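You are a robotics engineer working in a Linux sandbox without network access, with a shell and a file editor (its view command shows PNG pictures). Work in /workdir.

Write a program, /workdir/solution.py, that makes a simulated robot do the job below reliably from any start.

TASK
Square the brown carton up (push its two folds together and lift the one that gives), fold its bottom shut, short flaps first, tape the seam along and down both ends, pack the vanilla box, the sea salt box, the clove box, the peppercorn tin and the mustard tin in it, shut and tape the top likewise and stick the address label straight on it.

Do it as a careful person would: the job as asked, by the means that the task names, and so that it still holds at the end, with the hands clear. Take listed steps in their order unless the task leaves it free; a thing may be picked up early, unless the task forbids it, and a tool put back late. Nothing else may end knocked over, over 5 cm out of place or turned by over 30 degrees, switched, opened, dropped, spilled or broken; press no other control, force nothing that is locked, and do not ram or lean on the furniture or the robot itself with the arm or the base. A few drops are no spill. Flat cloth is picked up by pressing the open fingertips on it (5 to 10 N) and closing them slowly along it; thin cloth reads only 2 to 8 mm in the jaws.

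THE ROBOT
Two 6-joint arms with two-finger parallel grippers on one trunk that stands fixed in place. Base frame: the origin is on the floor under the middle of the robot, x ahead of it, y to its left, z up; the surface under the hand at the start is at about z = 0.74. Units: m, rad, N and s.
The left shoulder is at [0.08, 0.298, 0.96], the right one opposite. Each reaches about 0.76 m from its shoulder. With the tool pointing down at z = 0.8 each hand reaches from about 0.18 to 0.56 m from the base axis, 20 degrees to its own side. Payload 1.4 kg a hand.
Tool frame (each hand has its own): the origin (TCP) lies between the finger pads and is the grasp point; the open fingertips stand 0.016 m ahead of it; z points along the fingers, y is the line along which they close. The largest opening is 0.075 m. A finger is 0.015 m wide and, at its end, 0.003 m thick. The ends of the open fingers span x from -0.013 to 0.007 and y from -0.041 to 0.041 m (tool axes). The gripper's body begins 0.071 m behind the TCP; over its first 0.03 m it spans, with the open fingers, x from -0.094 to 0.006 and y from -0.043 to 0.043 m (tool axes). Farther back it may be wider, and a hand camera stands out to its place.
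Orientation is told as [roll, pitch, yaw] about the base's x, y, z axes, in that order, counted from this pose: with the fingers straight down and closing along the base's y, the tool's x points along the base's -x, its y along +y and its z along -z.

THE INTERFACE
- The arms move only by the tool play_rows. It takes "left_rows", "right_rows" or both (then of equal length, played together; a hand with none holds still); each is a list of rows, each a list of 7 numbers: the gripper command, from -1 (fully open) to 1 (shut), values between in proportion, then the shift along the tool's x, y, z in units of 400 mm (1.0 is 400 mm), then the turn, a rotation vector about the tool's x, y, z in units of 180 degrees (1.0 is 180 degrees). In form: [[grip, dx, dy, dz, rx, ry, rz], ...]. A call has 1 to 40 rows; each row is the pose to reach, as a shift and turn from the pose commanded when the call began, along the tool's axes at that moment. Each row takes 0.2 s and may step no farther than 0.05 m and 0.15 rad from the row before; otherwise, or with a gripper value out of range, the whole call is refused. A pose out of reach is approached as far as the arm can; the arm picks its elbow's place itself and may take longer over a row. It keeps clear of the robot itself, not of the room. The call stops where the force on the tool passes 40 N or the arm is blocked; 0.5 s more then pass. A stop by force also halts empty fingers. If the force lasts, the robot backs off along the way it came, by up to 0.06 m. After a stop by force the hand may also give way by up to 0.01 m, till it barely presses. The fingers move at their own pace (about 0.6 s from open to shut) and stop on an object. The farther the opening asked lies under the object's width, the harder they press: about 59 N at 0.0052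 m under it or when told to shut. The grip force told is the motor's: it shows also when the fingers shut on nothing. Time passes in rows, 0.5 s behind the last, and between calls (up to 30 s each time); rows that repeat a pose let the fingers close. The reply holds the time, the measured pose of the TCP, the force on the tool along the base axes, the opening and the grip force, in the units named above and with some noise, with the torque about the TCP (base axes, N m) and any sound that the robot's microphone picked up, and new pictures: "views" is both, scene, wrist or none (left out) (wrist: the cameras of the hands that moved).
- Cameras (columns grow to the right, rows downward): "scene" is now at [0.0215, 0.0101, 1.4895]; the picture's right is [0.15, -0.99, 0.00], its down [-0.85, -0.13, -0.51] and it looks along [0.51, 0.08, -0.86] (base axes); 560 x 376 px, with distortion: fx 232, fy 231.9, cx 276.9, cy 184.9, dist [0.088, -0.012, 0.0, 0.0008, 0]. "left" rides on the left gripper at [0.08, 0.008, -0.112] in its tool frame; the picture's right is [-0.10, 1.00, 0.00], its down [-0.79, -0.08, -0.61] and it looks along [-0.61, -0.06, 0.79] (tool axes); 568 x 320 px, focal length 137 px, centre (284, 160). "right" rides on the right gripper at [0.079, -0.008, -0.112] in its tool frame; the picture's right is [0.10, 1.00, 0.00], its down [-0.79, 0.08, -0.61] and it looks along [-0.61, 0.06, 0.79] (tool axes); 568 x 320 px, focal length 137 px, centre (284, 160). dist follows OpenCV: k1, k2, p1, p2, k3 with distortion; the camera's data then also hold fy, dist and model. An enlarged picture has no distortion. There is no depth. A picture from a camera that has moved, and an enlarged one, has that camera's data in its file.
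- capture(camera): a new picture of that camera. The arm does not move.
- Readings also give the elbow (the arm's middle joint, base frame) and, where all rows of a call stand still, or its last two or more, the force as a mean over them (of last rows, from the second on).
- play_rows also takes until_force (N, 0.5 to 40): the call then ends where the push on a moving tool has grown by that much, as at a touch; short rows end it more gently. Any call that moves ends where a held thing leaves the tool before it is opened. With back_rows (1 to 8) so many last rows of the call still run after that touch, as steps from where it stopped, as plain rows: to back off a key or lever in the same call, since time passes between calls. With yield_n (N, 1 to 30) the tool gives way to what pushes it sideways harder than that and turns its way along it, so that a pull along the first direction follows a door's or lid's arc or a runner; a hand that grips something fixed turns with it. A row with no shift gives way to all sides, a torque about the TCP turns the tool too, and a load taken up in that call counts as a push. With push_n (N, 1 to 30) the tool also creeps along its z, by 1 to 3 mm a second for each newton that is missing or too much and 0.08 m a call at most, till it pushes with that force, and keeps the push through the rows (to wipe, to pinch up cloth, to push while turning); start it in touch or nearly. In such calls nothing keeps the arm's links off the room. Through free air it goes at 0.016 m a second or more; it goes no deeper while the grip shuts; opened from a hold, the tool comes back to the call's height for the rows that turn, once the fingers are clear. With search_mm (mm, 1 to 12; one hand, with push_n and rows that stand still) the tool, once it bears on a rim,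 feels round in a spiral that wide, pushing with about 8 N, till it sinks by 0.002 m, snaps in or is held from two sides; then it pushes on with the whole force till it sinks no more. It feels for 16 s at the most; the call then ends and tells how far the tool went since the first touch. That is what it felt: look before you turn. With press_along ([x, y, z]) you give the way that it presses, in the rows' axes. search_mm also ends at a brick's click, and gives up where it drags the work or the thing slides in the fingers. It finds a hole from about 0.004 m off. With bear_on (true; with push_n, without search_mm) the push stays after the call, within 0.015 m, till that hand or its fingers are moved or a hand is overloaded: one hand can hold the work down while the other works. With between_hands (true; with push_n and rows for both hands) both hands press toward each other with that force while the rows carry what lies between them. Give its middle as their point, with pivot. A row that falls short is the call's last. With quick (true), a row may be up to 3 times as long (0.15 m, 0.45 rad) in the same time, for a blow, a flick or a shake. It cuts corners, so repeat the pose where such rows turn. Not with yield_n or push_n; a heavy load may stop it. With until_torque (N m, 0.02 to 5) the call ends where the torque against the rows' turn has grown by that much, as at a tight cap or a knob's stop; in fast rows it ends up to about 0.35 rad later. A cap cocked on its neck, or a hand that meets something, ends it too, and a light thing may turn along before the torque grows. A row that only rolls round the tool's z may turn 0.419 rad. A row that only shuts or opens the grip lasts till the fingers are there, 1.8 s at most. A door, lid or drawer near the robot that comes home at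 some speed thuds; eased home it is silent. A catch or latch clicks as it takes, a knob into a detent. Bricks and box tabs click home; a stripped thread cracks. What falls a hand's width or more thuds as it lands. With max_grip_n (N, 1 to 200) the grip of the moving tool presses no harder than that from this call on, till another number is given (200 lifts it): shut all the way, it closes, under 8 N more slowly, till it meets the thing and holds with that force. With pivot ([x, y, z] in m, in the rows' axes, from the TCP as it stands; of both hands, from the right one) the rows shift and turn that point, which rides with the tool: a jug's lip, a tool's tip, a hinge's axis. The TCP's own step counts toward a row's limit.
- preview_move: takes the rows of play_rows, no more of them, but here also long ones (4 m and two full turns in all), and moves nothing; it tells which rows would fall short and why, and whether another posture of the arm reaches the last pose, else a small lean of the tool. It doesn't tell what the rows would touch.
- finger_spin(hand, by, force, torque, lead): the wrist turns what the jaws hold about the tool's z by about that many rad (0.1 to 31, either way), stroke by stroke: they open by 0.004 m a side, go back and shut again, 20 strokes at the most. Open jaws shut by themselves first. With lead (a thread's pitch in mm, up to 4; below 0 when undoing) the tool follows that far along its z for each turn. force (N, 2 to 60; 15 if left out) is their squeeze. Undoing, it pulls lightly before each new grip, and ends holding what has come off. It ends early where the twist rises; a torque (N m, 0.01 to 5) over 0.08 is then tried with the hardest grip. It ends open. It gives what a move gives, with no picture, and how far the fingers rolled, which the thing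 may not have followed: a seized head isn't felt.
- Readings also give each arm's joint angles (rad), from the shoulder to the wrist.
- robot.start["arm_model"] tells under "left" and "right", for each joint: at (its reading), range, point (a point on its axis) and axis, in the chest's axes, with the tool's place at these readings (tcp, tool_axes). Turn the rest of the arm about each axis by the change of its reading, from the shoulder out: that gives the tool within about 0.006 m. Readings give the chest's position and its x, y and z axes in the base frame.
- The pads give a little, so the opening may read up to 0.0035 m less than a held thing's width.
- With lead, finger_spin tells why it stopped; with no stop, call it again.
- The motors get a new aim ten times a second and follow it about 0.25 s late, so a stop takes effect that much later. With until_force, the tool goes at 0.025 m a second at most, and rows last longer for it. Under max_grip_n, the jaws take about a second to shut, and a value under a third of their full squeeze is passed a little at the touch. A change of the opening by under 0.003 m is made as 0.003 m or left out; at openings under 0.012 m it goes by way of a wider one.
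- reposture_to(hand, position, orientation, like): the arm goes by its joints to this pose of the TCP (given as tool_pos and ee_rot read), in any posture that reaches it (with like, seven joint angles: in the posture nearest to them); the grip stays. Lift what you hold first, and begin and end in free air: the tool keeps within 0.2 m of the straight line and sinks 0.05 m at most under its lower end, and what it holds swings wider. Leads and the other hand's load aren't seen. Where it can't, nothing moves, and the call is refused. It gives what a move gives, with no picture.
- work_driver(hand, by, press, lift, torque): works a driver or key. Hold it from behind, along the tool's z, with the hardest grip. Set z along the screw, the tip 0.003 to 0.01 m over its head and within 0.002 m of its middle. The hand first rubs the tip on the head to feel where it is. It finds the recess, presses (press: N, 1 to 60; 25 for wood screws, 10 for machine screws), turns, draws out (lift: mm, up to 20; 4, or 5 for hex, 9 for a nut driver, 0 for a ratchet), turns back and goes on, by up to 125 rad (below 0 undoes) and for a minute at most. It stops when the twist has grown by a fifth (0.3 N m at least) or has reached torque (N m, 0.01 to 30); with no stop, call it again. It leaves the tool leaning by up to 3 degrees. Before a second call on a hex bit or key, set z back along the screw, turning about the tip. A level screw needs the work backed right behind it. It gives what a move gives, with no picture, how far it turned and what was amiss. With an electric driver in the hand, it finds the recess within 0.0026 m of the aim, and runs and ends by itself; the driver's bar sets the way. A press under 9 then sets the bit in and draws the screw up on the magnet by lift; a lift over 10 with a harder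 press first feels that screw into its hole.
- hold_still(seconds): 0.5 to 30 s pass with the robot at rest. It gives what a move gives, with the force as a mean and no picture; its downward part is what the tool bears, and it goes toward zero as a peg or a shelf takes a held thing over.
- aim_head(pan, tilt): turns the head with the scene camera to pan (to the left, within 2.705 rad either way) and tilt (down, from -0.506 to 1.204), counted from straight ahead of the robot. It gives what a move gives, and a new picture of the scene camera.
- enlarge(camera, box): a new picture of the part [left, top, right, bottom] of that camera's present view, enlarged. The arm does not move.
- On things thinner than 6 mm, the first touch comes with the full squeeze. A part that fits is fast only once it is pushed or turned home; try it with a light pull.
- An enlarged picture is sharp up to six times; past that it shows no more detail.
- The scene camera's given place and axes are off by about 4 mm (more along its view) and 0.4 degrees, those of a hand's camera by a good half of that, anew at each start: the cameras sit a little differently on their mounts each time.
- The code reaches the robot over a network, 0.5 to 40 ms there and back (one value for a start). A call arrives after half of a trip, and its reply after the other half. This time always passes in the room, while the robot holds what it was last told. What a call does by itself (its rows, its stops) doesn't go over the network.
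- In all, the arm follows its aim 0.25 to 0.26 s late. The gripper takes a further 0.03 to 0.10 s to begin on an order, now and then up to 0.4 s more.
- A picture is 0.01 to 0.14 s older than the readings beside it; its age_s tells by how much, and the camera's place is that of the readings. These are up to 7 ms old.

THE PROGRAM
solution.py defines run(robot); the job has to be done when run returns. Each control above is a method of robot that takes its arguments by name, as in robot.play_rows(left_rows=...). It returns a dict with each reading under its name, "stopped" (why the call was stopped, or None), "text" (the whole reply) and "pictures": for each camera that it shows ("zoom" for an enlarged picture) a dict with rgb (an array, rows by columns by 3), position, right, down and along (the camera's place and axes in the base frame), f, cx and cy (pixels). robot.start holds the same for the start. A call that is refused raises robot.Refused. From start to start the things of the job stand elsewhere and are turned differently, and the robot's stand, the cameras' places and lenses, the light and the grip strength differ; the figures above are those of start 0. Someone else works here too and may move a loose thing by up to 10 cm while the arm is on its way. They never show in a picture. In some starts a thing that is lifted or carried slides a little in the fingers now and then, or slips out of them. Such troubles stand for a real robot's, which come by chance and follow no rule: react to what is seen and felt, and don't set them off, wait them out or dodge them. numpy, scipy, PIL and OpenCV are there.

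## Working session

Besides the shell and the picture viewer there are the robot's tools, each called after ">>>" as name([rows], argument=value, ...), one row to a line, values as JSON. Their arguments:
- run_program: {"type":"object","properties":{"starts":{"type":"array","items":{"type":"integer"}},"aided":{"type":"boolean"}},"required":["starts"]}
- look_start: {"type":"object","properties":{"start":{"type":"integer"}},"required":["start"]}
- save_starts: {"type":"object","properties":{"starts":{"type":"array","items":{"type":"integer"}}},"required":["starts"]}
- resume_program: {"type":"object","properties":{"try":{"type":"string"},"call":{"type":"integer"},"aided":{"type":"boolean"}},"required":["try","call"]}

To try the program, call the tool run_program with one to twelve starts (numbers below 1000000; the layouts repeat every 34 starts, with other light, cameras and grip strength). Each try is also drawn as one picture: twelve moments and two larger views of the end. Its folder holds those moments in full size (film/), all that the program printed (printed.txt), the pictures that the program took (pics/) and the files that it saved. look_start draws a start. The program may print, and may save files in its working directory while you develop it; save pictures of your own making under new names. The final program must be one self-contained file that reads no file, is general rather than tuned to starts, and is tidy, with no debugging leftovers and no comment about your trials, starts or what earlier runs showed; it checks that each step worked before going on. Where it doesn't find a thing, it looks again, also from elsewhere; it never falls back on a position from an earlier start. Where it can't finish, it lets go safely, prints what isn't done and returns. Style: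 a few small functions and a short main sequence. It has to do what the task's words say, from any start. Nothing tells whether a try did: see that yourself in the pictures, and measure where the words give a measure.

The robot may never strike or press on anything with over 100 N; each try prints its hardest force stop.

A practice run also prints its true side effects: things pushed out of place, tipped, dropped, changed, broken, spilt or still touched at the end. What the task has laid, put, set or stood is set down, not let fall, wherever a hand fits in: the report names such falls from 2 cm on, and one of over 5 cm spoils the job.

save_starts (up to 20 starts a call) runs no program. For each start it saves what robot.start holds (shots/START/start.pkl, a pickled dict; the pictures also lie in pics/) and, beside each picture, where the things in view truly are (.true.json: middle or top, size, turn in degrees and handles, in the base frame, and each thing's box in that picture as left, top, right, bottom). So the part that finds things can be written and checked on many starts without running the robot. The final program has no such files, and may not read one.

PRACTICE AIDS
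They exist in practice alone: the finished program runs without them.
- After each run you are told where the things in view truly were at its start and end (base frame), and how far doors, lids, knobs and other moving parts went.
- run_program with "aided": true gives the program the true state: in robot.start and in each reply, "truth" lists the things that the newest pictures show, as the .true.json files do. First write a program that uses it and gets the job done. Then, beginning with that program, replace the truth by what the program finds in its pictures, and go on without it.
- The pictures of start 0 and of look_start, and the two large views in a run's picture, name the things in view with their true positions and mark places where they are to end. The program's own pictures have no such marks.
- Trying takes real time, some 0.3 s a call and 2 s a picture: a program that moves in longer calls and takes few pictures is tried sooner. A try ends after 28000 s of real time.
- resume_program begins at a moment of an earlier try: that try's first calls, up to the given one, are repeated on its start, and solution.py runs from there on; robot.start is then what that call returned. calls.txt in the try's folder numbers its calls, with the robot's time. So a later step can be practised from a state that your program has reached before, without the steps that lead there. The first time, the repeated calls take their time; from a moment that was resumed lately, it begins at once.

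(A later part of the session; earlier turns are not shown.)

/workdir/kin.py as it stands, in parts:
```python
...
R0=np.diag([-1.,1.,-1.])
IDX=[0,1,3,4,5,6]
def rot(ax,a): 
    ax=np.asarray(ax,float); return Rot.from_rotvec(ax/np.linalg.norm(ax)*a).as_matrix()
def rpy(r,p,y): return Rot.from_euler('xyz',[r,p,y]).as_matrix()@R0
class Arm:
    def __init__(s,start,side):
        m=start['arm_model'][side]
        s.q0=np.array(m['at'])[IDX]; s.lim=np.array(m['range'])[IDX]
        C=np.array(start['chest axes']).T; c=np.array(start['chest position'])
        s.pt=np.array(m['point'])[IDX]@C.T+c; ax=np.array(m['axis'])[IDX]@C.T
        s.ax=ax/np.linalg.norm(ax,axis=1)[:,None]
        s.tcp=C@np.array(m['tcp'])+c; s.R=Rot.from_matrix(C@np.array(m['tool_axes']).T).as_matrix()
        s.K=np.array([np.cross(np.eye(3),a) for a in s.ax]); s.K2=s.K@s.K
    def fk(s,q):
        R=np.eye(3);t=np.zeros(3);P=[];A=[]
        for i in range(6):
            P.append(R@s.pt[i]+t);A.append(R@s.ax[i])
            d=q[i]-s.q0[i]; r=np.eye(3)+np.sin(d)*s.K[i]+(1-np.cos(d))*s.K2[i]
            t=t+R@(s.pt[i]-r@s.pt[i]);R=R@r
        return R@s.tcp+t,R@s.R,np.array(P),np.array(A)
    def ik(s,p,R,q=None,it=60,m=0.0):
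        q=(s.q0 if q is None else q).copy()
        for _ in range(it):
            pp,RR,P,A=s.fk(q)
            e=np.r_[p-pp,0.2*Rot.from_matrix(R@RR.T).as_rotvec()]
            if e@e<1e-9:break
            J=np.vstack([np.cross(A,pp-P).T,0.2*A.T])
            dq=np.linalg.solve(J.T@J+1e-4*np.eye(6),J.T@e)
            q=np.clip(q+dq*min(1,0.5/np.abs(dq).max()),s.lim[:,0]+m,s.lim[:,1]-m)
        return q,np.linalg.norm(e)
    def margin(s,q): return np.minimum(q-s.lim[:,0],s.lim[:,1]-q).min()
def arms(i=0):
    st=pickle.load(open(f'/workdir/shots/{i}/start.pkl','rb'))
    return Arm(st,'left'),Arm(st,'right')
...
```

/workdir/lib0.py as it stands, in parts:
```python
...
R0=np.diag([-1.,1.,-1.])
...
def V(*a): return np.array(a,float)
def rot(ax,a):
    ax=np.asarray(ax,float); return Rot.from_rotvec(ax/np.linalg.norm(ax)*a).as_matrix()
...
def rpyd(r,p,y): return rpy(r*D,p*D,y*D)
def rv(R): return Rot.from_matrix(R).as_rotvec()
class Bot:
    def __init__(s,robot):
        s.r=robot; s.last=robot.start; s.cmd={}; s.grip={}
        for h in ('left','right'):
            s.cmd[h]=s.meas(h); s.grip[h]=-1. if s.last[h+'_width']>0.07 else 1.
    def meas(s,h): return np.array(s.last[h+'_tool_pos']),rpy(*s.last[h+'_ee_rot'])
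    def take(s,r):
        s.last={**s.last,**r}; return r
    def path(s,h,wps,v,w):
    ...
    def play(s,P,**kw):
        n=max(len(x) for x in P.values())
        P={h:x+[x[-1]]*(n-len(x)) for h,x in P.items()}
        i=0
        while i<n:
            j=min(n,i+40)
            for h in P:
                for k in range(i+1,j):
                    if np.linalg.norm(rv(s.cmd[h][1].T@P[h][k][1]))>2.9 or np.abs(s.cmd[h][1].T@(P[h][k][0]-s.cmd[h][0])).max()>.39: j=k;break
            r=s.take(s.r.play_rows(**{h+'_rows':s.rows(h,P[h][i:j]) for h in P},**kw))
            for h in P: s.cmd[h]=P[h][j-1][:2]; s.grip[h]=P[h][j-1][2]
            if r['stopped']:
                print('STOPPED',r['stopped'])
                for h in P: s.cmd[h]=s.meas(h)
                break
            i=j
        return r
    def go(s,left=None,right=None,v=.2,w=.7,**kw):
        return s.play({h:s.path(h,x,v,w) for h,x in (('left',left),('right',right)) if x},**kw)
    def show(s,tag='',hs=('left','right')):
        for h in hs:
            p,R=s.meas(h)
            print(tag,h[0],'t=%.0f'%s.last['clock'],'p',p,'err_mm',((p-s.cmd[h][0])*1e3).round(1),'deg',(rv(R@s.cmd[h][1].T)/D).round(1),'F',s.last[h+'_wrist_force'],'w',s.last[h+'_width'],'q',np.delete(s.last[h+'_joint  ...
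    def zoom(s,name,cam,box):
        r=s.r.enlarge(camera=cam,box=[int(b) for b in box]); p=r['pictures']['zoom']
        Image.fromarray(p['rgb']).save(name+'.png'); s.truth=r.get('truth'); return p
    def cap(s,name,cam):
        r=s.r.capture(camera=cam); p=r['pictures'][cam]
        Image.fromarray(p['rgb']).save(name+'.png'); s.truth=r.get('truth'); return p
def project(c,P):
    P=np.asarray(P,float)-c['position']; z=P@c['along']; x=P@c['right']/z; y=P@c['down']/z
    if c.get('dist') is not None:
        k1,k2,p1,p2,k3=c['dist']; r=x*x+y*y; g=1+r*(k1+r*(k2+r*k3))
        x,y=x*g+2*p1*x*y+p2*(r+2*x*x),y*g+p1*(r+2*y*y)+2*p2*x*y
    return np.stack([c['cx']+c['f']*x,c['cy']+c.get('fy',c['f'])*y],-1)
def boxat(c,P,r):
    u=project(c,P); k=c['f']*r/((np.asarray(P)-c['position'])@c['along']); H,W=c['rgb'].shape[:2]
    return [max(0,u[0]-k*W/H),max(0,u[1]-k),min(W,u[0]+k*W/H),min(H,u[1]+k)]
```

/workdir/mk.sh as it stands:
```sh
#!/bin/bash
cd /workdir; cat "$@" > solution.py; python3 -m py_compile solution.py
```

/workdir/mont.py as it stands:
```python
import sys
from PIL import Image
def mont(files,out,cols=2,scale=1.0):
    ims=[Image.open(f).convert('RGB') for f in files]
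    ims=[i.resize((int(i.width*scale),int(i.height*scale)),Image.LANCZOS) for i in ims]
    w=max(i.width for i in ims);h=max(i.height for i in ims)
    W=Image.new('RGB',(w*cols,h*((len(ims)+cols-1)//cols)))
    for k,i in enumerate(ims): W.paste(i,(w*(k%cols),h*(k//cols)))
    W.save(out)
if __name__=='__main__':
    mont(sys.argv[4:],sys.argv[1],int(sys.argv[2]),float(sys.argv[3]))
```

View /workdir/pics/a.png

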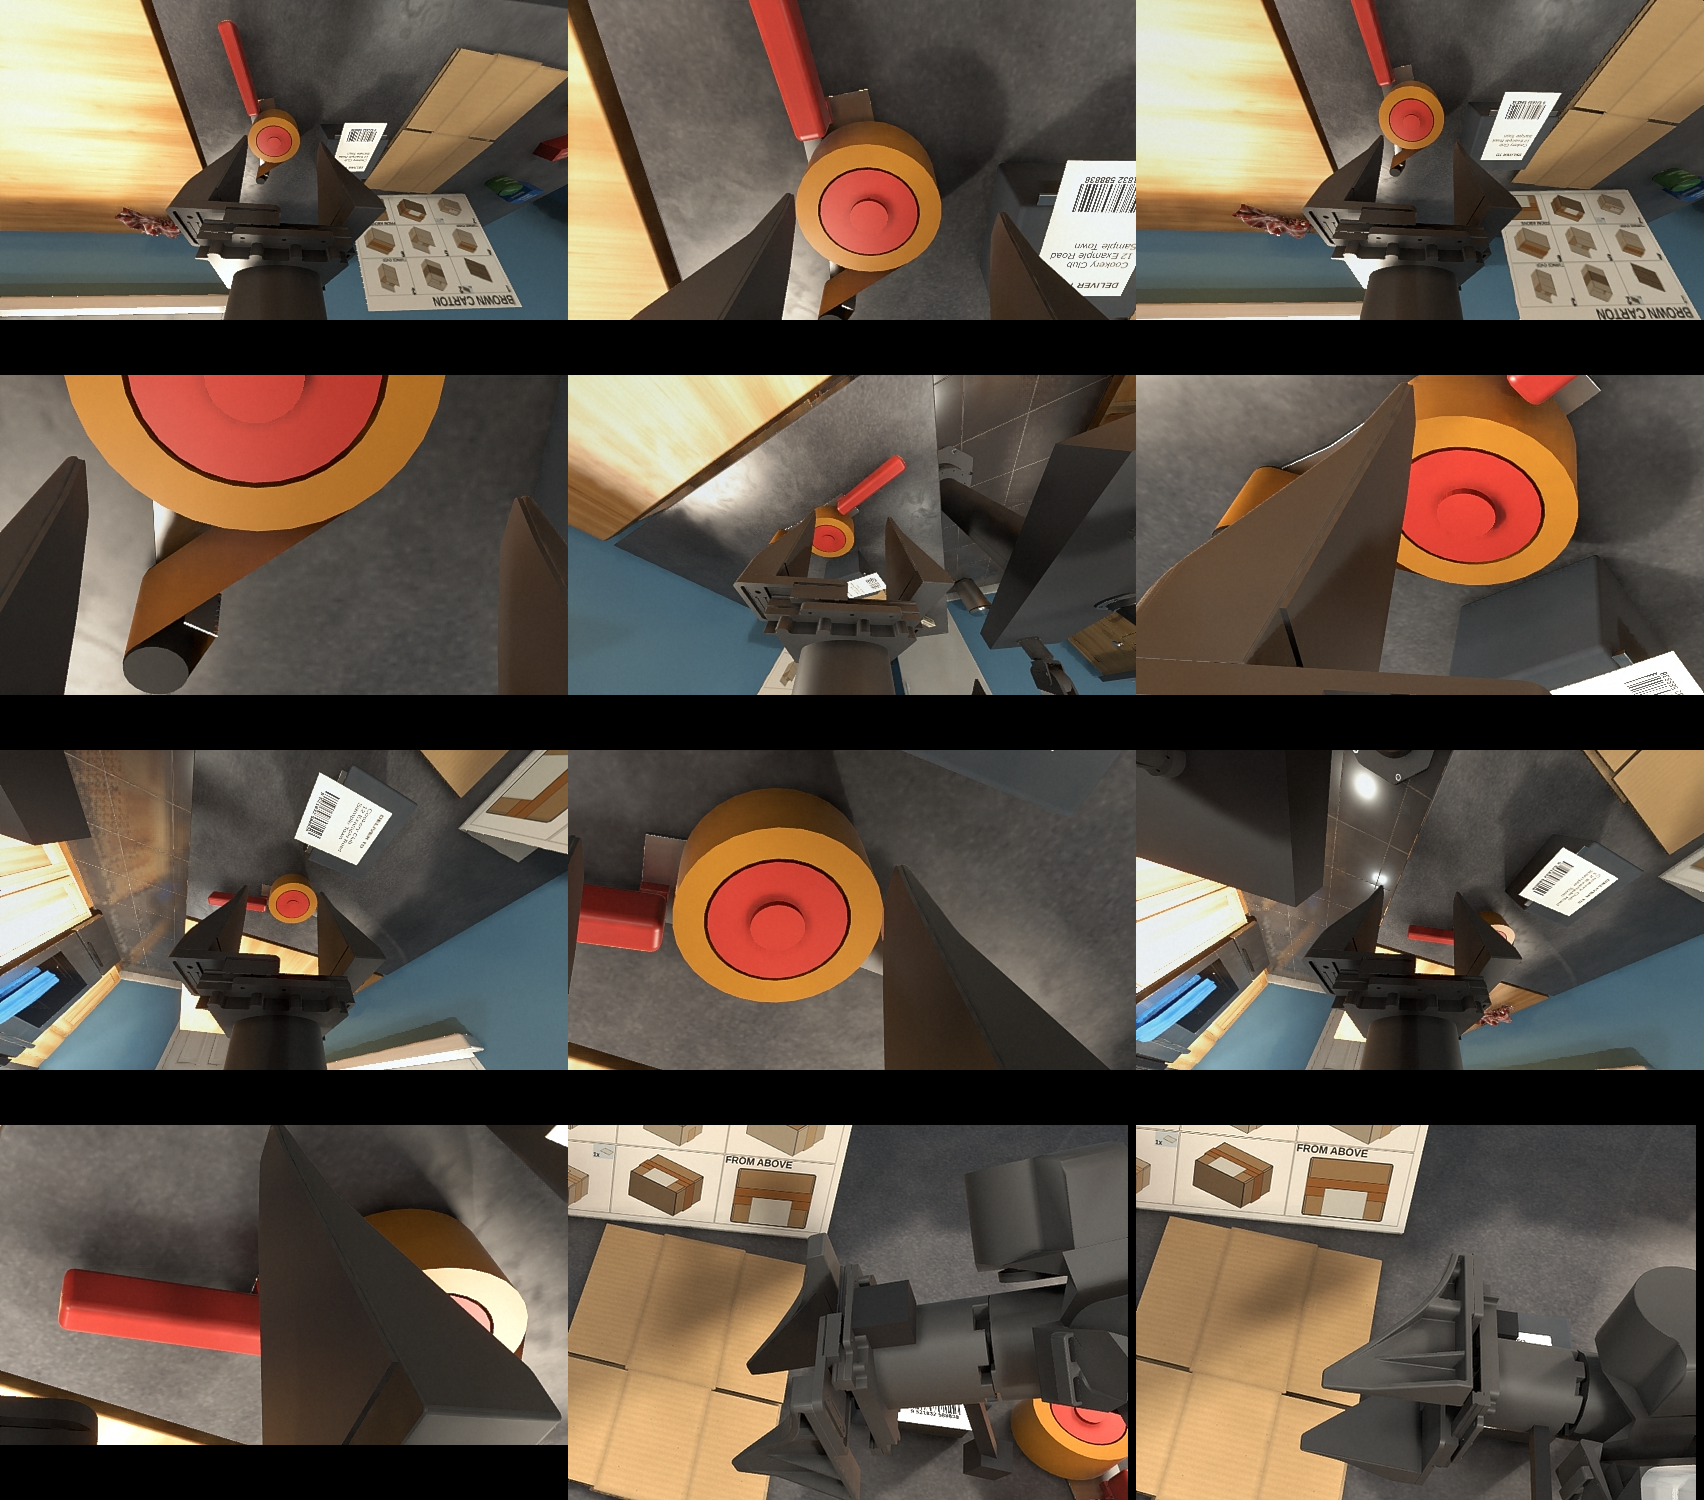

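```bash
cd /workdir; cat > rect.py <<'E'
import json,numpy as np,cv2
from PIL import Image
import sys
sys.path.insert(0,'/workdir')
from lib0 import project,V
def load(f):
    c=json.load(open(f[:-4]+'.json'))
    c={k:(np.array(v) if isinstance(v,list) else v) for k,v in c.items()}; c['rgb']=np.array(Image.open(f).convert('RGB')); return c
def rect(c,o,u,v,ru,rv_,res=0.0005,grid=0.01):
    a=np.arange(ru[0],ru[1],res);b=np.arange(rv_[1],rv_[0],-res)
    P=o+a[None,:,None]*u+b[:,None,None]*v
    m=project(c,P).astype(np.float32)-0.5
    im=cv2.remap(c['rgb'],m[...,0],m[...,1],cv2.INTER_CUBIC)
    if grid:
        for k in range(int(np.ceil(ru[0]/grid)),int(ru[1]/grid)+1):
            for l in range(int(np.ceil(rv_[0]/grid)),int(rv_[1]/grid)+1):
                x=int(round((k*grid-ru[0])/res));y=int(round((rv_[1]-l*grid)/res))
                cv2.circle(im,(x,y),2 if k%5==0 and l%5==0 else 0,(0,255,0) if (k,l)!=(0,0) else (0,0,255),-1)
    return im
E
python3 - <<'E'
from rect import *
import glob
fs=sorted(glob.glob('runs/005_start5/pics/*zoom.png'));print(fs)
a=15*np.pi/180;u=V(np.cos(a),np.sin(a),0);v=V(-np.sin(a),np.cos(a),0)
ims=[]
for f,z in((fs[-2],.797),(fs[-2],.741)):
    ims.append(rect(load(f),V(.49,-.435,z),u,v,(-.17,.17),(-.08,.08),res=.0003))
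Image.fromarray(np.vstack(ims)).save('pics/a.png')
E
```

```text
['runs/005_start5/pics/003_zoom.png', 'runs/005_start5/pics/006_zoom.png', 'runs/005_start5/pics/010_zoom.png', 'runs/005_start5/pics/013_zoom.png', 'runs/005_start5/pics/017_zoom.png', 'runs/005_start5/pics/021_zoom.png', 'runs/005_start5/pics/024_zoom.png', 'runs/005_start5/pics/025_zoom.png', 'runs/005_start5/pics/026_zoom.png']
```

View /workdir/pics/a.png

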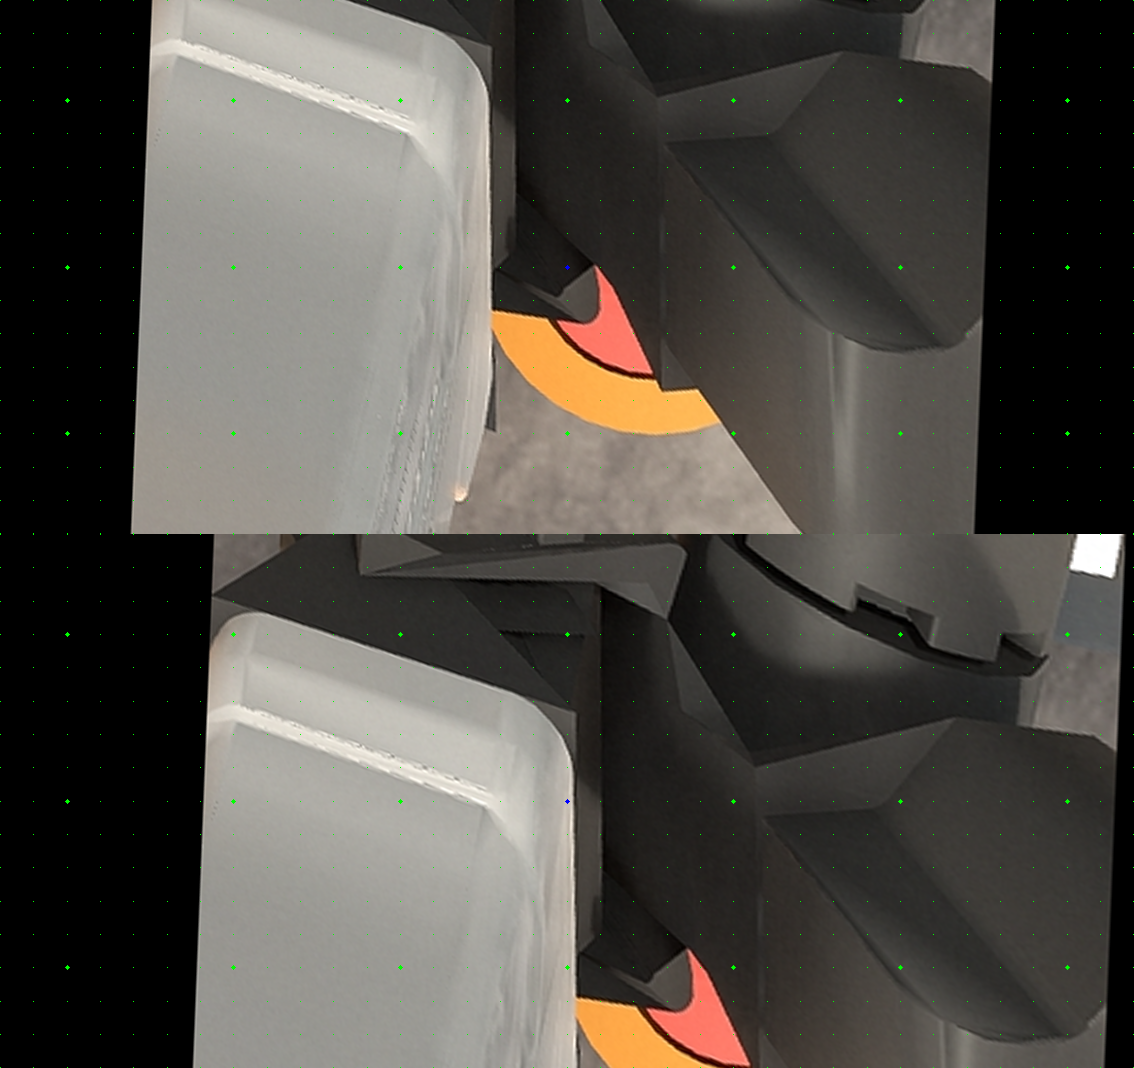

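```bash
cd /workdir; python3 - <<'E'
from rect import *
a=15*np.pi/180;u=V(np.cos(a),np.sin(a),0);v=V(-np.sin(a),np.cos(a),0)
ims=[]
for f,z in (('runs/004_start5/pics/006_zoom.png',.795),('runs/004_start5/pics/006_zoom.png',.741)):
    ims.append(rect(load(f),V(.49,-.435,z),u,v,(-.17,.17),(-.08,.08),res=.0004))
Image.fromarray(np.vstack(ims)).save('pics/a.png')
E
```

```text
(no output)
```

View /workdir/pics/a.png

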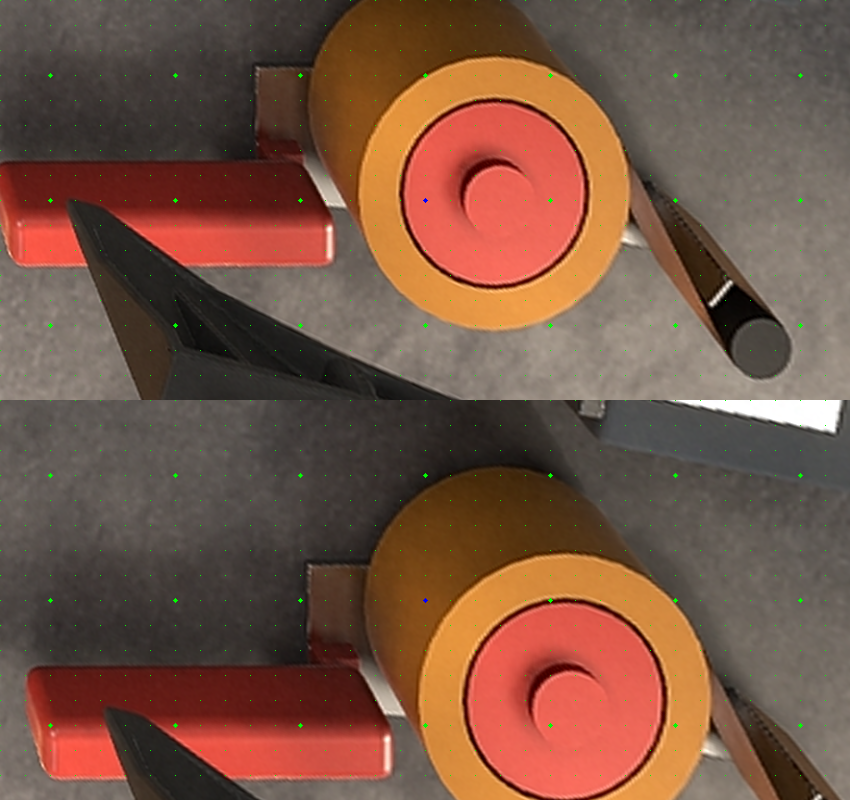

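```bash
cd /workdir; python3 - <<'E'
s=open('lib0.py').read()
k=open('kin.py').read()
arm=k[k.index('class Arm'):k.index('def arms')]
s=s.replace('class Bot:','IDX=[0,1,3,4,5,6]\n'+arm+'class Bot:')
s=s.replace("s.r=robot; s.last=robot.start; s.cmd={}; s.grip={}","s.r=robot; s.last=robot.start; s.cmd={}; s.grip={}\n        s.arm={h:Arm(robot.start,h) for h in ('left','right')}")
s=s.replace("""        i=0
        while i<n:""","""        for h in P:
            q=s.q(h)
            for k,(p,R,g) in enumerate(P[h]):
                q,e=s.arm[h].ik(p,R,q,m=.02)
                if e>.002: print('UNREACHABLE',h,k,p,round(e,3),q); raise RuntimeError('unreachable')
        i=0
        while i<n:""")
s=s.replace("    def take(s,r):","    def q(s,h): return np.array(s.last[h+'_joint angles'])[IDX]\n    def take(s,r):")
open('lib0.py','w').write(s)
E
cat > e2.py <<'E'
def run(robot):
    b=Bot(robot)
    H=V(.404,-.476,.769); R=rpyd(0,0,15)
    print(robot.preview_move(right_rows=[[0,0,0,0,0,0,0]]))
    print(robot.preview_move(right_rows=[[0,-1,0,0,0,0,0]])['text'])
    b.go(right=[(H+V(0,0,.12),R),(H+V(0,0,.05),R)]); b.show('',['right'])
    c=b.cap('a0','right')
    b.go(right=[(H,R)],v=.08); b.show('',['right'])
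    c=b.cap('a1','right')
    b.go(right=[(H,R,1)]); b.show('',['right'])
    b.go(right=[(H+V(0,0,.15),R)],v=.1); b.show('',['right'])
    c=b.cap('a2','right')
    def look(n,p,R):
        b.go(right=[(p,R)]); b.show(n,['right'])
        N=p+R@V(-.21,-.03,0)
        r=robot.aim_head(pan=float(np.arctan2(N[1],N[0])),tilt=float(min(1.2,np.arctan2(1.49-N[2],np.hypot(*N[:2])-.02))))
        c=r['pictures']['scene']
        b.zoom(n,'scene',boxat(c,N,.075))
        print([t for t in r['truth'] if 'gun' in t['name']])
    look('b0',V(.35,-.3,1.0),rpyd(0,0,45))
    look('b1',V(.35,-.2,1.05),rpyd(0,-45,0)@rot([0,0,1],-90*D))
    look('b2',V(.45,-.2,1.05),rpyd(0,-90,0)@rot([0,0,1],-90*D))
    look('b3',V(.45,-.2,1.05),rpyd(0,-90,0)@rot([0,0,1],-40*D))
    look('b4',V(.45,-.2,1.0),rpyd(0,-90,0)@rot([0,0,1],0*D))
    look('b5',V(.45,-.2,1.0),rpyd(0,-90,0)@rot([0,0,1],50*D))
    look('b6',V(.45,-.1,1.05),rpyd(0,-90,0)@rot([0,0,1],100*D))
E
./mk.sh lib0.py e2.py
```

```text
(no output)
```

>>> run_program(starts=[5], aided=true)

```text
start 5: the program ran to its end; ended at 30 s after 30 calls; force stops 0; side effects: pc gun is still touched; picture: runs/006_start5/film.png
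truly, at the start (base frame, m): brown carton middle [0.45, 0.012, 0.742], turned -3.0 degrees; vanilla box middle [0.386, 0.277, 0.753], turned -67.0 degrees; brown carton inside top [0.448, -0.033, 0.818], turned -3.0 degrees; sea salt box middle [0.676, 0.411, 0.76], turned -3.0 degrees; clove box middle [0.503, 0.323, 0.758], turned 123.0 degrees; peppercorn tin middle [0.646, 0.317, 0.76], turned -72.0 degrees; mustard tin middle [0.517, 0.437, 0.76], turned -42.0 degrees; address label middle [0.516, -0.251, 0.815], turned -86.0 degrees; red tape gun middle [0.49, -0.435, 0.769], turned 15.0 degrees; label feeder middle [0.542, -0.249, 0.777], turned -86.0 degrees; brown carton left bottom flap middle [0.415, -0.071, 0.748], turned to 0.0 degrees (shut 90.0, open 0.0); brown carton front bottom flap middle [0.445, -0.077, 0.742], turned to 0.0 degrees (shut 90.0, open 0.0)
truly, at the end (base frame, m): brown carton middle [0.45, 0.012, 0.742], turned -3.0 degrees; vanilla box middle [0.386, 0.277, 0.753], turned -67.0 degrees; brown carton inside top [0.448, -0.033, 0.818], turned -3.0 degrees; sea salt box middle [0.676, 0.411, 0.76], turned -3.0 degrees; clove box middle [0.503, 0.323, 0.758], turned 123.0 degrees; peppercorn tin middle [0.646, 0.317, 0.76], turned -72.0 degrees; address label middle [0.516, -0.251, 0.815], turned -86.0 degrees; red tape gun middle [0.459, -0.199, 1.015], turned -89.0 degrees; brown carton left bottom flap middle [0.415, -0.071, 0.748], turned to 0.0 degrees (shut 90.0, open 0.0); brown carton front bottom flap middle [0.445, -0.077, 0.742], turned to 0.0 degrees (shut 90.0, open 0.0); label feeder middle [0.542, -0.249, 0.777], turned -86.0 degrees; brown carton left wall middle [0.42, 0.013, 0.748], turned to 2.0 degrees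 (shut 90.0, open 0.0); brown carton back bottom flap middle [0.595, -0.086, 0.751], turned to 0.0 degrees (shut 90.0, open 0.0); brown carton back wall middle [0.6, 0.003, 0.751], turned to 178.0 degrees (shut 90.0, open 0.0); brown carton left top flap middle [0.425, 0.098, 0.748], turned to 0.0 degrees (shut 90.0, open 0.0); brown carton front top flap middle [0.455, 0.1, 0.742], turned to 0.0 degrees (shut 90.0, open 0.0)
truly, parts that move: brown carton left bottom flap turns from 90 (shut) to 0 (open) degrees: 0 at the start, 0 to 0 on the way, 0 at the end; brown carton front bottom flap turns from 90 (shut) to 0 (open) degrees: 0 at the start, 0 to 0 on the way, 0 at the end; brown carton back bottom flap turns from 90 (shut) to 0 (open) degrees: 0 at the start, 0 to 0 on the way, 0 at the end; brown carton left wall turns from 90 (shut) to 0 (open) degrees: 2 at the start, 2 to 2 on the way, 2 at the end; brown carton left top flap turns from 90 (shut) to 0 (open) degrees: 0 at the start, 0 to 0 on the way, 0 at the end; brown carton back wall turns from 90 (shut) to 0 (open) degrees: 178 at the start, 178 to 178 on the way, 178 at the end; brown carton front top flap turns from 90 (shut) to 0 (open) degrees: 0 at the start, 0 to 0 on the way, 0 at the end
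941 -0.4736  0.8998] err_mm [ -9.9   2.4 -19.2] deg [ 0.8  3.7 -0.2] F [-2.5, 0.2, -6.8] w 0.0218 q [-0.4   0.63  1.32  1.25  1.58 -0.66]
b0 r t=9 p [ 0.3468 -0.3056  0.9924] err_mm [-3.2 -5.6 -7.6] deg [-1.3  3.1 -0.1] F [2.8, 0.0, -2.6] w 0.0218 q [ 0.09  0.23  1.53  1.44  1.59 -0.7 ]
[{'name': 'red tape gun', 'centre': [0.4, -0.23, 0.982], 'size': [0.307, 0.125, 0.058], 'yaw': 44.0, 'tilt': 5, 'foot_top_z': [0.939, 1.025], 'handles': [[0.346, -0.307, 0.989]]}]
b1 r t=12 p [ 0.34   -0.2079  1.0312] err_mm [-10.   -7.9 -18.8] deg [-3.8  5.1  0.6] F [1.4, 0.9, -2.4] w 0.0218 q [ 0.69 -0.33  2.11  0.82  2.03 -1.05]
[{'name': 'red tape gun', 'centre': [0.328, -0.121, 1.003], 'size': [0.307, 0.125, 0.058], 'yaw': 90.0, 'tilt': 39, 'foot_top_z': [0.926, 1.079], 'handles': [[0.342, -0.213, 1.022]]}]
b2 r t=16 p [ 0.4475 -0.2029  1.0227] err_mm [ -2.5  -2.9 -27.3] deg [-5.5  6.4 -0.1] F [-0.8, 1.6, 0.0] w 0.0218 q [ 0.57 -0.04  2.62 -0.89  2.14 -1.6 ]
[{'name': 'red tape gun', 'centre': [0.452, -0.114, 0.986], 'size': [0.307, 0.125, 0.058], 'yaw': 90.0, 'tilt': 83, 'foot_top_z': [0.902, 1.07], 'handles': [[0.454, -0.205, 1.014]]}]
b3 r t=19 p [ 0.4417 -0.2045  1.0066] err_mm [ -8.3  -4.5 -43.4] deg [-6.3  8.1  0.1] F [-0.2, 0.8, -8.2] w 0.0218 q [ 0.52 -0.15  2.6  -0.71  2.1  -0.73]
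[{'name': 'red tape gun', 'centre': [0.457, -0.125, 1.045], 'size': [0.307, 0.125, 0.058], 'yaw': 80.0, 'tilt': 80, 'foot_top_z': [0.893, 1.197], 'handles': [[0.447, -0.206, 0.996]]}]
b4 r t=22 p [ 0.4413 -0.2052  0.9638] err_mm [ -8.7  -5.2 -36.2] deg [-4.3  7.4  0.2] F [-0.1, 1.1, -0.2] w 0.0218 q [ 0.42 -0.09  2.71 -0.92  1.99 -0.02]
[{'name': 'red tape gun', 'centre': [0.462, -0.181, 1.044], 'size': [0.307, 0.125, 0.058], 'yaw': 28.0, 'tilt': 80, 'foot_top_z': [0.883, 1.205], 'handles': [[0.446, -0.207, 0.954]]}]
b5 r t=25 p [ 0.4426 -0.2006  0.9646] err_mm [ -7.4  -0.6 -35.4] deg [-1.5  7.4  0.4] F [0.3, 1.7, -1.4] w 0.0218 q [ 0.29 -0.07  2.79 -1.01  1.85  0.88]
[{'name': 'red tape gun', 'centre': [0.461, -0.259, 1.029], 'size': [0.307, 0.125, 0.058], 'yaw': -80.0, 'tilt': 80, 'foot_top_z': [0.877, 1.18], 'handles': [[0.446, -0.201, 0.955]]}]
b6 r t=29 p [ 0.4479 -0.1017  1.0185] err_mm [ -2.1  -1.7 -31.5] deg [-2.2  5.3  0.6] F [-1.2, -2.5, -7.0] w 0.0218 q [ 0.6   0.03  2.62 -0.97  2.16  1.77]
[{'name': 'red tape gun', 'centre': [0.459, -0.199, 1.015], 'size': [0.307, 0.125, 0.058], 'yaw': -89.0, 'tilt': 83, 'foot_top_z': [0.932, 1.097], 'handles': [[0.455, -0.104, 1.008]]}]
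```

```bash
cd /workdir/runs/006_start5; python3 ../../mont.py ../../pics/a.png 3 0.9 a1.png a2.png b[0-6].png; head -8 printed.txt | cut -c1-600
```

```text
{'stopped': None, 'text': 'every row is in reach', 'every row is in reach': '', 'truth': [{'name': 'brown carton', 'centre': [0.45, 0.012, 0.742], 'size': [0.21, 0.101, 0.004], 'yaw': -3.0, 'tilt': 0, 'foot_top_z': [0.74, 0.743]}, {'name': 'vanilla box', 'centre': [0.386, 0.277, 0.753], 'size': [0.115, 0.032, 0.026], 'yaw': -67.0, 'tilt': 0, 'foot_top_z': [0.74, 0.766]}, {'name': 'brown carton inside', 'top': [0.448, -0.033, 0.818], 'size': [0.198, 0.138], 'yaw': -3.0}, {'name': 'sea salt box', 'centre': [0.676, 0.411, 0.76], 'size': [0.066, 0.046, 0.04], 'yaw': -3.0, 'tilt': 0, 'foot_top_z': 
right hand would fall short: row 1 (row 1: joint 4 at its end (1 is at the shoulder); short by 0.232 m and 0.0 rad; no clear posture reaches the last pose from here)
 r t=2 p [ 0.4042 -0.4774  0.8274] err_mm [ 0.2 -1.4  8.4] deg [-0.7 -0.5 -0.1] F [0.0, 0.4, 2.3] w 0.0749 q [-0.4   0.68  1.53  0.92  1.58 -0.66]
 r t=3 p [ 0.4046 -0.4774  0.7751] err_mm [ 0.6 -1.4  6.1] deg [-0.6 -0.3  0. ] F [0.2, -0.6, 1.5] w 0.0749 q [-0.4   0.78  1.59  0.77  1.58 -0.66]
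 r t=5 p [ 0.4032 -0.4766  0.7721] err_mm [-0.8 -0.6  3.1] deg [-0.4 -0.4 -0.1] F [-0.4, 1.5, 1.4] w 0.0218 q [-0.4   0.78  1.6   0.75  1.57 -0.66]
 r t=7 p [ 0.3941 -0.4736  0.8998] err_mm [ -9.9   2.4 -19.2] deg [ 0.8  3.7 -0.2] F [-2.5, 0.2, -6.8] w 0.0218 q [-0.4   0.63  1.32  1.25  1.58 -0.66]
b0 r t=9 p [ 0.3468 -0.3056  0.9924] err_mm [-3.2 -5.6 -7.6] deg [-1.3  3.1 -0.1] F [2.8, 0.0, -2.6] w 0.0218 q [ 0.09  0.23  1.53  1.44  1.59 -0.7 ]
[{'name': 'red tape gun', 'centre': [0.4, -0.23, 0.982], 'size': [0.307, 0.125, 0.058], 'yaw': 44.0, 'tilt': 5, 'foot_top_z': [0.939, 1.025], 'handles': [[0.346, -0.307, 0.989]]}]
```

View /workdir/pics/a.png

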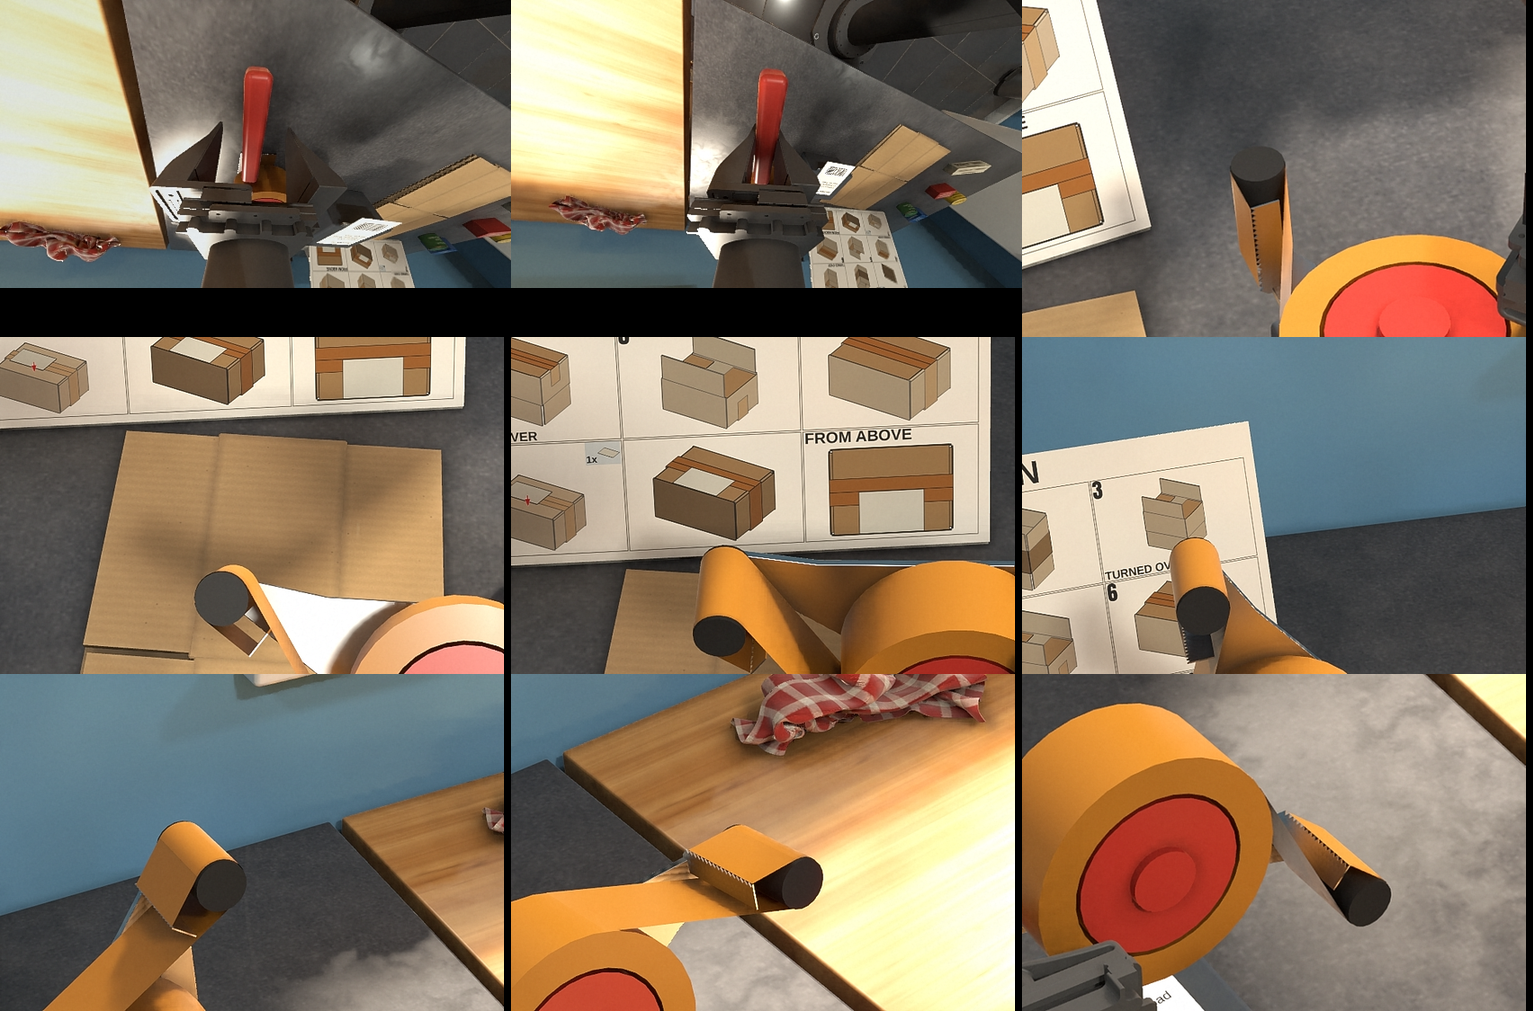

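```bash
cd /workdir; cat >> lib0.py <<'E'
def at(p,R,off): return (np.asarray(p,float)-R@np.asarray(off,float),R)
def state(b,name,P=V(.42,0,.84),r=.2):
    c=b.last['pictures'].get('scene') if 'scene' in b.last.get('pictures',{}) else None
    c=c or b.scene
    b.zoom(name,'scene',boxat(c,P,r))
    out=[]
    for t in b.truth or []:
        n=t['name']
        if n=='brown carton': out.append('C%s yaw%s tilt%s'%(t['centre'],t['yaw'],t['tilt']))
        elif n.startswith('brown carton') and 'now' in t: out.append(''.join(w[:2] for w in n.split()[2:])+':%g'%t['now'])
    print(name,' '.join(out))
E
cat > e3.py <<'E'
import os
def run(robot):
    print(os.getcwd(),os.path.exists('/workdir/kin.py'),os.listdir('.'))
    b=Bot(robot); b.scene=robot.start['pictures']['scene']
    RL=rpyd(-35,0,0); RR=rpyd(40,0,0)
    tl=V(-.003,0,.016); tr=V(-.003,-.039,.016)
    b.go(left=[(*at(V(.435,.19,.86),RL,tl),1)],right=[(*at(V(.43,-.205,.86),RR,tr),-1)])
    b.go(left=[at(V(.435,.19,.737),RL,tl)],right=[at(V(.43,-.205,.737),RR,tr)],v=.08); b.show()
    state(b,'a0')
    b.go(left=[at(V(.435,.176,.738),RL,tl)],right=[at(V(.43,-.172,.738),RR,tr)],v=.03); b.show()
    state(b,'a1')
    def tip(th):
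        th*=D; f=V(.43,-.035-.152*np.cos(th),.745+.152*np.sin(th))
        return f+V(0,.012,-.014) if th<50*D else f+.02*V(0,np.cos(th),-np.sin(th))
    k=2;a=5
    for e in (20,45,90):
        b.go(right=[at(tip(t),RR,tr) for t in range(a,e+1,5)],v=.07); b.show(); a=e+5
        state(b,'a%d'%k);k+=1
    b.go(right=[at(tip(90)+V(0,-.1,0),RR,tr)],v=.04); b.show()
    state(b,'a5')
    robot.hold_still(seconds=10); state(b,'a6')
E
./mk.sh lib0.py e3.py
```

```text
(no output)
```

>>> run_program(starts=[0], aided=true)

```text
start 0: the program ran to its end; ended at 25 s after 15 calls; force stops 0; side effects: none; picture: runs/007_start0/film.png
truly, at the start (base frame, m): vanilla box middle [0.606, 0.135, 0.753], turned 110.0 degrees; brown carton inside top [0.385, 0.07, 0.818], turned -90.0 degrees; sea salt box middle [0.464, 0.319, 0.76], turned 14.0 degrees; clove box middle [0.59, 0.274, 0.758], turned 67.0 degrees; peppercorn tin middle [0.384, 0.235, 0.76], turned 47.0 degrees; mustard tin middle [0.263, 0.365, 0.76], turned 91.0 degrees; address label middle [0.55, -0.275, 0.815], turned -90.0 degrees; brown carton back bottom flap middle [0.341, -0.08, 0.751], turned to 0.0 degrees (shut 90.0, open 0.0); brown carton front bottom flap middle [0.341, 0.07, 0.742], turned to 0.0 degrees (shut 90.0, open 0.0); brown carton back wall middle [0.43, -0.08, 0.751], turned to 178.0 degrees (shut 90.0, open 0.0); brown carton left bottom flap middle [0.345, 0.1, 0.748], turned to 0.0 degrees (shut 90.0, open 0.0); brown carton left wall middle [0.43, 0.1, 0.748], turned to 2.0 degrees (shut 90.0, open 0.0); brown carton back top flap middle [0.519, -0.08, 0.751], turned to 0.0 degrees (shut 90.0, open 0.0); brown carton front top flap middle [0.519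, 0.07, 0.742], turned to 0.0 degrees (shut 90.0, open 0.0); brown carton left top flap middle [0.515, 0.1, 0.748], turned to 0.0 degrees (shut 90.0, open 0.0); label feeder middle [0.576, -0.275, 0.777], turned -90.0 degrees
truly, at the end (base frame, m): brown carton middle [0.43, 0.07, 0.742], turned -90.0 degrees; vanilla box middle [0.606, 0.135, 0.753], turned 110.0 degrees; brown carton inside top [0.385, 0.07, 0.818], turned -90.0 degrees; sea salt box middle [0.464, 0.319, 0.76], turned 14.0 degrees; clove box middle [0.59, 0.274, 0.758], turned 67.0 degrees; peppercorn tin middle [0.384, 0.235, 0.76], turned 47.0 degrees; mustard tin middle [0.263, 0.365, 0.76], turned 91.0 degrees; address label middle [0.55, -0.275, 0.815], turned -90.0 degrees; brown carton left wall middle [0.43, 0.1, 0.748], turned to 2.0 degrees (shut 90.0, open 0.0); brown carton left top flap middle [0.515, 0.1, 0.748], turned to 0.0 degrees (shut 90.0, open 0.0); brown carton left bottom flap middle [0.345, 0.1, 0.748], turned to 0.0 degrees (shut 90.0, open 0.0); brown carton front top flap middle [0.519, 0.07, 0.742], turned to 0.0 degrees (shut 90.0, open 0.0); brown carton front bottom flap middle [0.341, 0.07, 0.742], turned to 0.0 degrees (shut 90.0, open 0.0); brown carton back wall middle [0.43, -0.08, 0.751], turned to 178.0 degrees (shut 90.0, open 0.0); brown carton back bottom flap middle [0.341, -0.08, 0.751], turned to 0.0 degrees (shut 90.0, open 0.0); brown carton back top flap middle [0.519, -0.08, 0.751], turned to 0.0 degrees (shut 90.0, open 0.0)
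truly, parts that move: brown carton back bottom flap turns from 90 (shut) to 0 (open) degrees: 0 at the start, 0 to 0 on the way, 0 at the end; brown carton front bottom flap turns from 90 (shut) to 0 (open) degrees: 0 at the start, 0 to 0 on the way, 0 at the end; brown carton back wall turns from 90 (shut) to 0 (open) degrees: 178 at the start, 178 to 178 on the way, 178 at the end; brown carton left bottom flap turns from 90 (shut) to 0 (open) degrees: 0 at the start, 0 to 0 on the way, 0 at the end; brown carton left wall turns from 90 (shut) to 0 (open) degrees: 2 at the start, 2 to 2 on the way, 2 at the end; brown carton back top flap turns from 90 (shut) to 0 (open) degrees: 0 at the start, 0 to 0 on the way, 0 at the end; brown carton front top flap turns from 90 (shut) to 0 (open) degrees: 0 at the start, 0 to 0 on the way, 0 at the end; brown carton left top flap turns from 90 (shut) to 0 (open) degrees: 0 at the start, 0 to 0 on the way, 0 at the end
orkdir/runs/007_start0 True ['.link', 'solution.py', 'printed.txt', 'pics']
 l t=4 p [0.4346 0.1993 0.7541] err_mm [2.6 0.1 4. ] deg [ 0.4 -0.5  0.2] F [-1.9, -0.7, 1.9] w 0.0 q [0.01 0.88 1.64 0.61 0.97 0.02]
 r t=4 p [ 0.4305 -0.1835  0.8172] err_mm [ 3.5  1.9 42.9] deg [ 1.1 -0.6 -0.4] F [-7.0, -2.2, 17.7] w 0.0742 q [0.02 0.74 1.65 0.72 0.85 0.03]
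a0 C[0.43, 0.07, 0.742] yaw-90.0 tilt0 lewa:2 bawa:178 letofl:0 lebofl:0 frtofl:0 batofl:0 babofl:0 frbofl:0
 l t=6 p [0.4363 0.1926 0.7542] err_mm [4.3 7.4 3.1] deg [ 0.5 -0.5  0.7] F [0.4, 2.4, 1.8] w 0.0 q [0.03 0.88 1.64 0.59 0.97 0.05]
 r t=6 p [ 0.4355 -0.1755  0.815 ] err_mm [  8.5 -23.1  39.7] deg [-1.9  0.9 -3.9] F [-6.0, -10.3, 21.9] w 0.0746 q [0.04 0.74 1.65 0.68 0.91 0.14]
a1 C[0.43, 0.07, 0.742] yaw-90.0 tilt0 lewa:2 bawa:178 letofl:0 lebofl:0 batofl:0 frtofl:0 babofl:0 frbofl:0
 l t=7 p [0.436  0.1925 0.7544] err_mm [4.  7.3 3.3] deg [ 0.5 -0.4  0.7] F [-0.5, 3.7, 3.2] w 0.0 q [0.03 0.88 1.64 0.59 0.97 0.05]
 r t=7 p [ 0.4273 -0.1482  0.8196] err_mm [ 0.3 -2.  -0.7] deg [-1.3  0.3 -0.1] F [1.6, -0.8, -0.3] w 0.0749 q [0.12 0.72 1.65 0.68 0.9  0.15]
a2 C[0.43, 0.07, 0.742] yaw-90.0 tilt0 lewa:2 bawa:178 letofl:0 babofl:0 lebofl:0 batofl:0 frtofl:0 frbofl:0
 l t=9 p [0.436  0.1925 0.7544] err_mm [4.  7.3 3.3] deg [ 0.5 -0.4  0.7] F [0.0, 2.8, 3.0] w 0.0 q [0.03 0.88 1.64 0.59 0.97 0.05]
 r t=9 p [ 0.4257 -0.1135  0.866 ] err_mm [-1.3 -2.6 -9.8] deg [-0.6  0.9  0. ] F [-1.2, -0.9, -0.7] w 0.0749 q [0.19 0.65 1.59 0.76 0.9  0.25]
a3 C[0.43, 0.07, 0.742] yaw-90.0 tilt0 lewa:2 bawa:178 letofl:0 lebofl:0 babofl:0 frtofl:0 batofl:0 frbofl:0
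 l t=11 p [0.436  0.1924 0.7544] err_mm [4.  7.2 3.3] deg [ 0.5 -0.4  0.7] F [0.6, 2.3, 2.7] w 0.0 q [0.03 0.88 1.64 0.59 0.97 0.05]
 r t=11 p [ 0.4242 -0.0168  0.9175] err_mm [-2.8 -1.4  3.2] deg [0.2 0.2 0.2] F [-4.7, -2.0, 0.9] w 0.0749 q [0.41 0.64 1.4  0.78 0.93 0.51]
a4 C[0.43, 0.07, 0.742] yaw-90.0 tilt0 lewa:2 letofl:0 lebofl:0 frtofl:0 frbofl:0 bawa:178 babofl:0 batofl:0
 l t=15 p [0.436  0.1922 0.7544] err_mm [4.  7.  3.3] deg [ 0.5 -0.4  0.7] F [-0.6, 2.6, 3.2] w 0.0 q [0.03 0.88 1.64 0.59 0.97 0.05]
 r t=15 p [ 0.4282 -0.114   0.9097] err_mm [ 1.2  1.4 -4.6] deg [-0.7  0.4  0. ] F [4.8, 1.6, -1.0] w 0.0749 q [0.19 0.59 1.49 0.91 0.9  0.25]
a5 C[0.43, 0.07, 0.742] yaw-90.0 tilt0 lewa:2 letofl:0 lebofl:0 frtofl:0 frbofl:0 bawa:178 babofl:0 batofl:0
a6 C[0.43, 0.07, 0.742] yaw-90.0 tilt0 lewa:2 letofl:0 lebofl:0 frtofl:0 frbofl:0 bawa:178 babofl:0 batofl:0
```

```bash
cd /workdir/runs/007_start0; python3 ../../mont.py ../../pics/a.png 2 1 a0.png a1.png
```

```text
(no output)
```

View /workdir/pics/a.png

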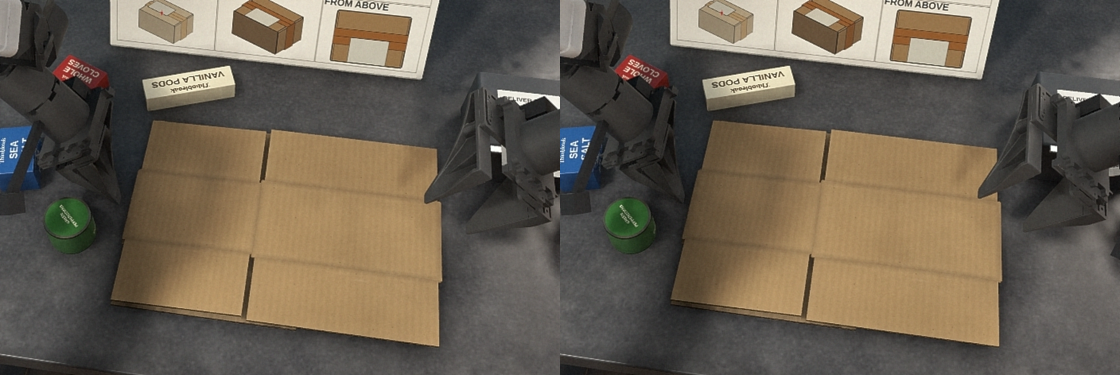

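```bash
cd /workdir; cat > e4.py <<'E'
def run(robot):
    b=Bot(robot)
    r=robot.aim_head(pan=0.,tilt=.9); c=r['pictures']['scene']
    out=[]
    for n,P,ax,sg,g in (('s',V(.42,.05,1.05),1,-1,-1),('f',V(.42,.05,1.05),0,1,-1),('g',V(.42,.05,1.05),0,1,1),('k',V(.42,.05,1.05),0,-1,-1)):
        view=c['position']-(P+V(0,-.1,0)); view/=np.linalg.norm(view); best=None
        for a in range(0,360,10):
            z=rot(view,a*D)@np.cross(view,V(1,0,0)); z/=np.linalg.norm(z)
            if z[1]<.3: continue
            R=np.stack([sg*view,np.cross(z,sg*view),z],1) if ax==0 else np.stack([np.cross(sg*view,z),sg*view,z],1)
            q,e=b.arm['right'].ik(P,R,b.q('right'),m=.05)
            if e<1e-3 and (best is None or z[1]>best[0]): best=(z[1],R)
        if best is None: print('none',n); continue
        R=best[1]
        b.take(robot.reposture_to(hand='right',position=list(P),orientation=list(Rot.from_matrix(R@R0).as_euler('xyz')))); b.cmd['right']=(P,R)
        b.go(right=[(P,R,g)]); b.show(n,['right'])
        p,R=b.meas('right')
        out.append((n,p,R,b.zoom(n,'scene',boxat(c,p-R[:,2]*.11,.12))))
    pickle.dump(out,open('o.pkl','wb'))
E
./mk.sh lib0.py e4.py
```

```text
(no output)
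```

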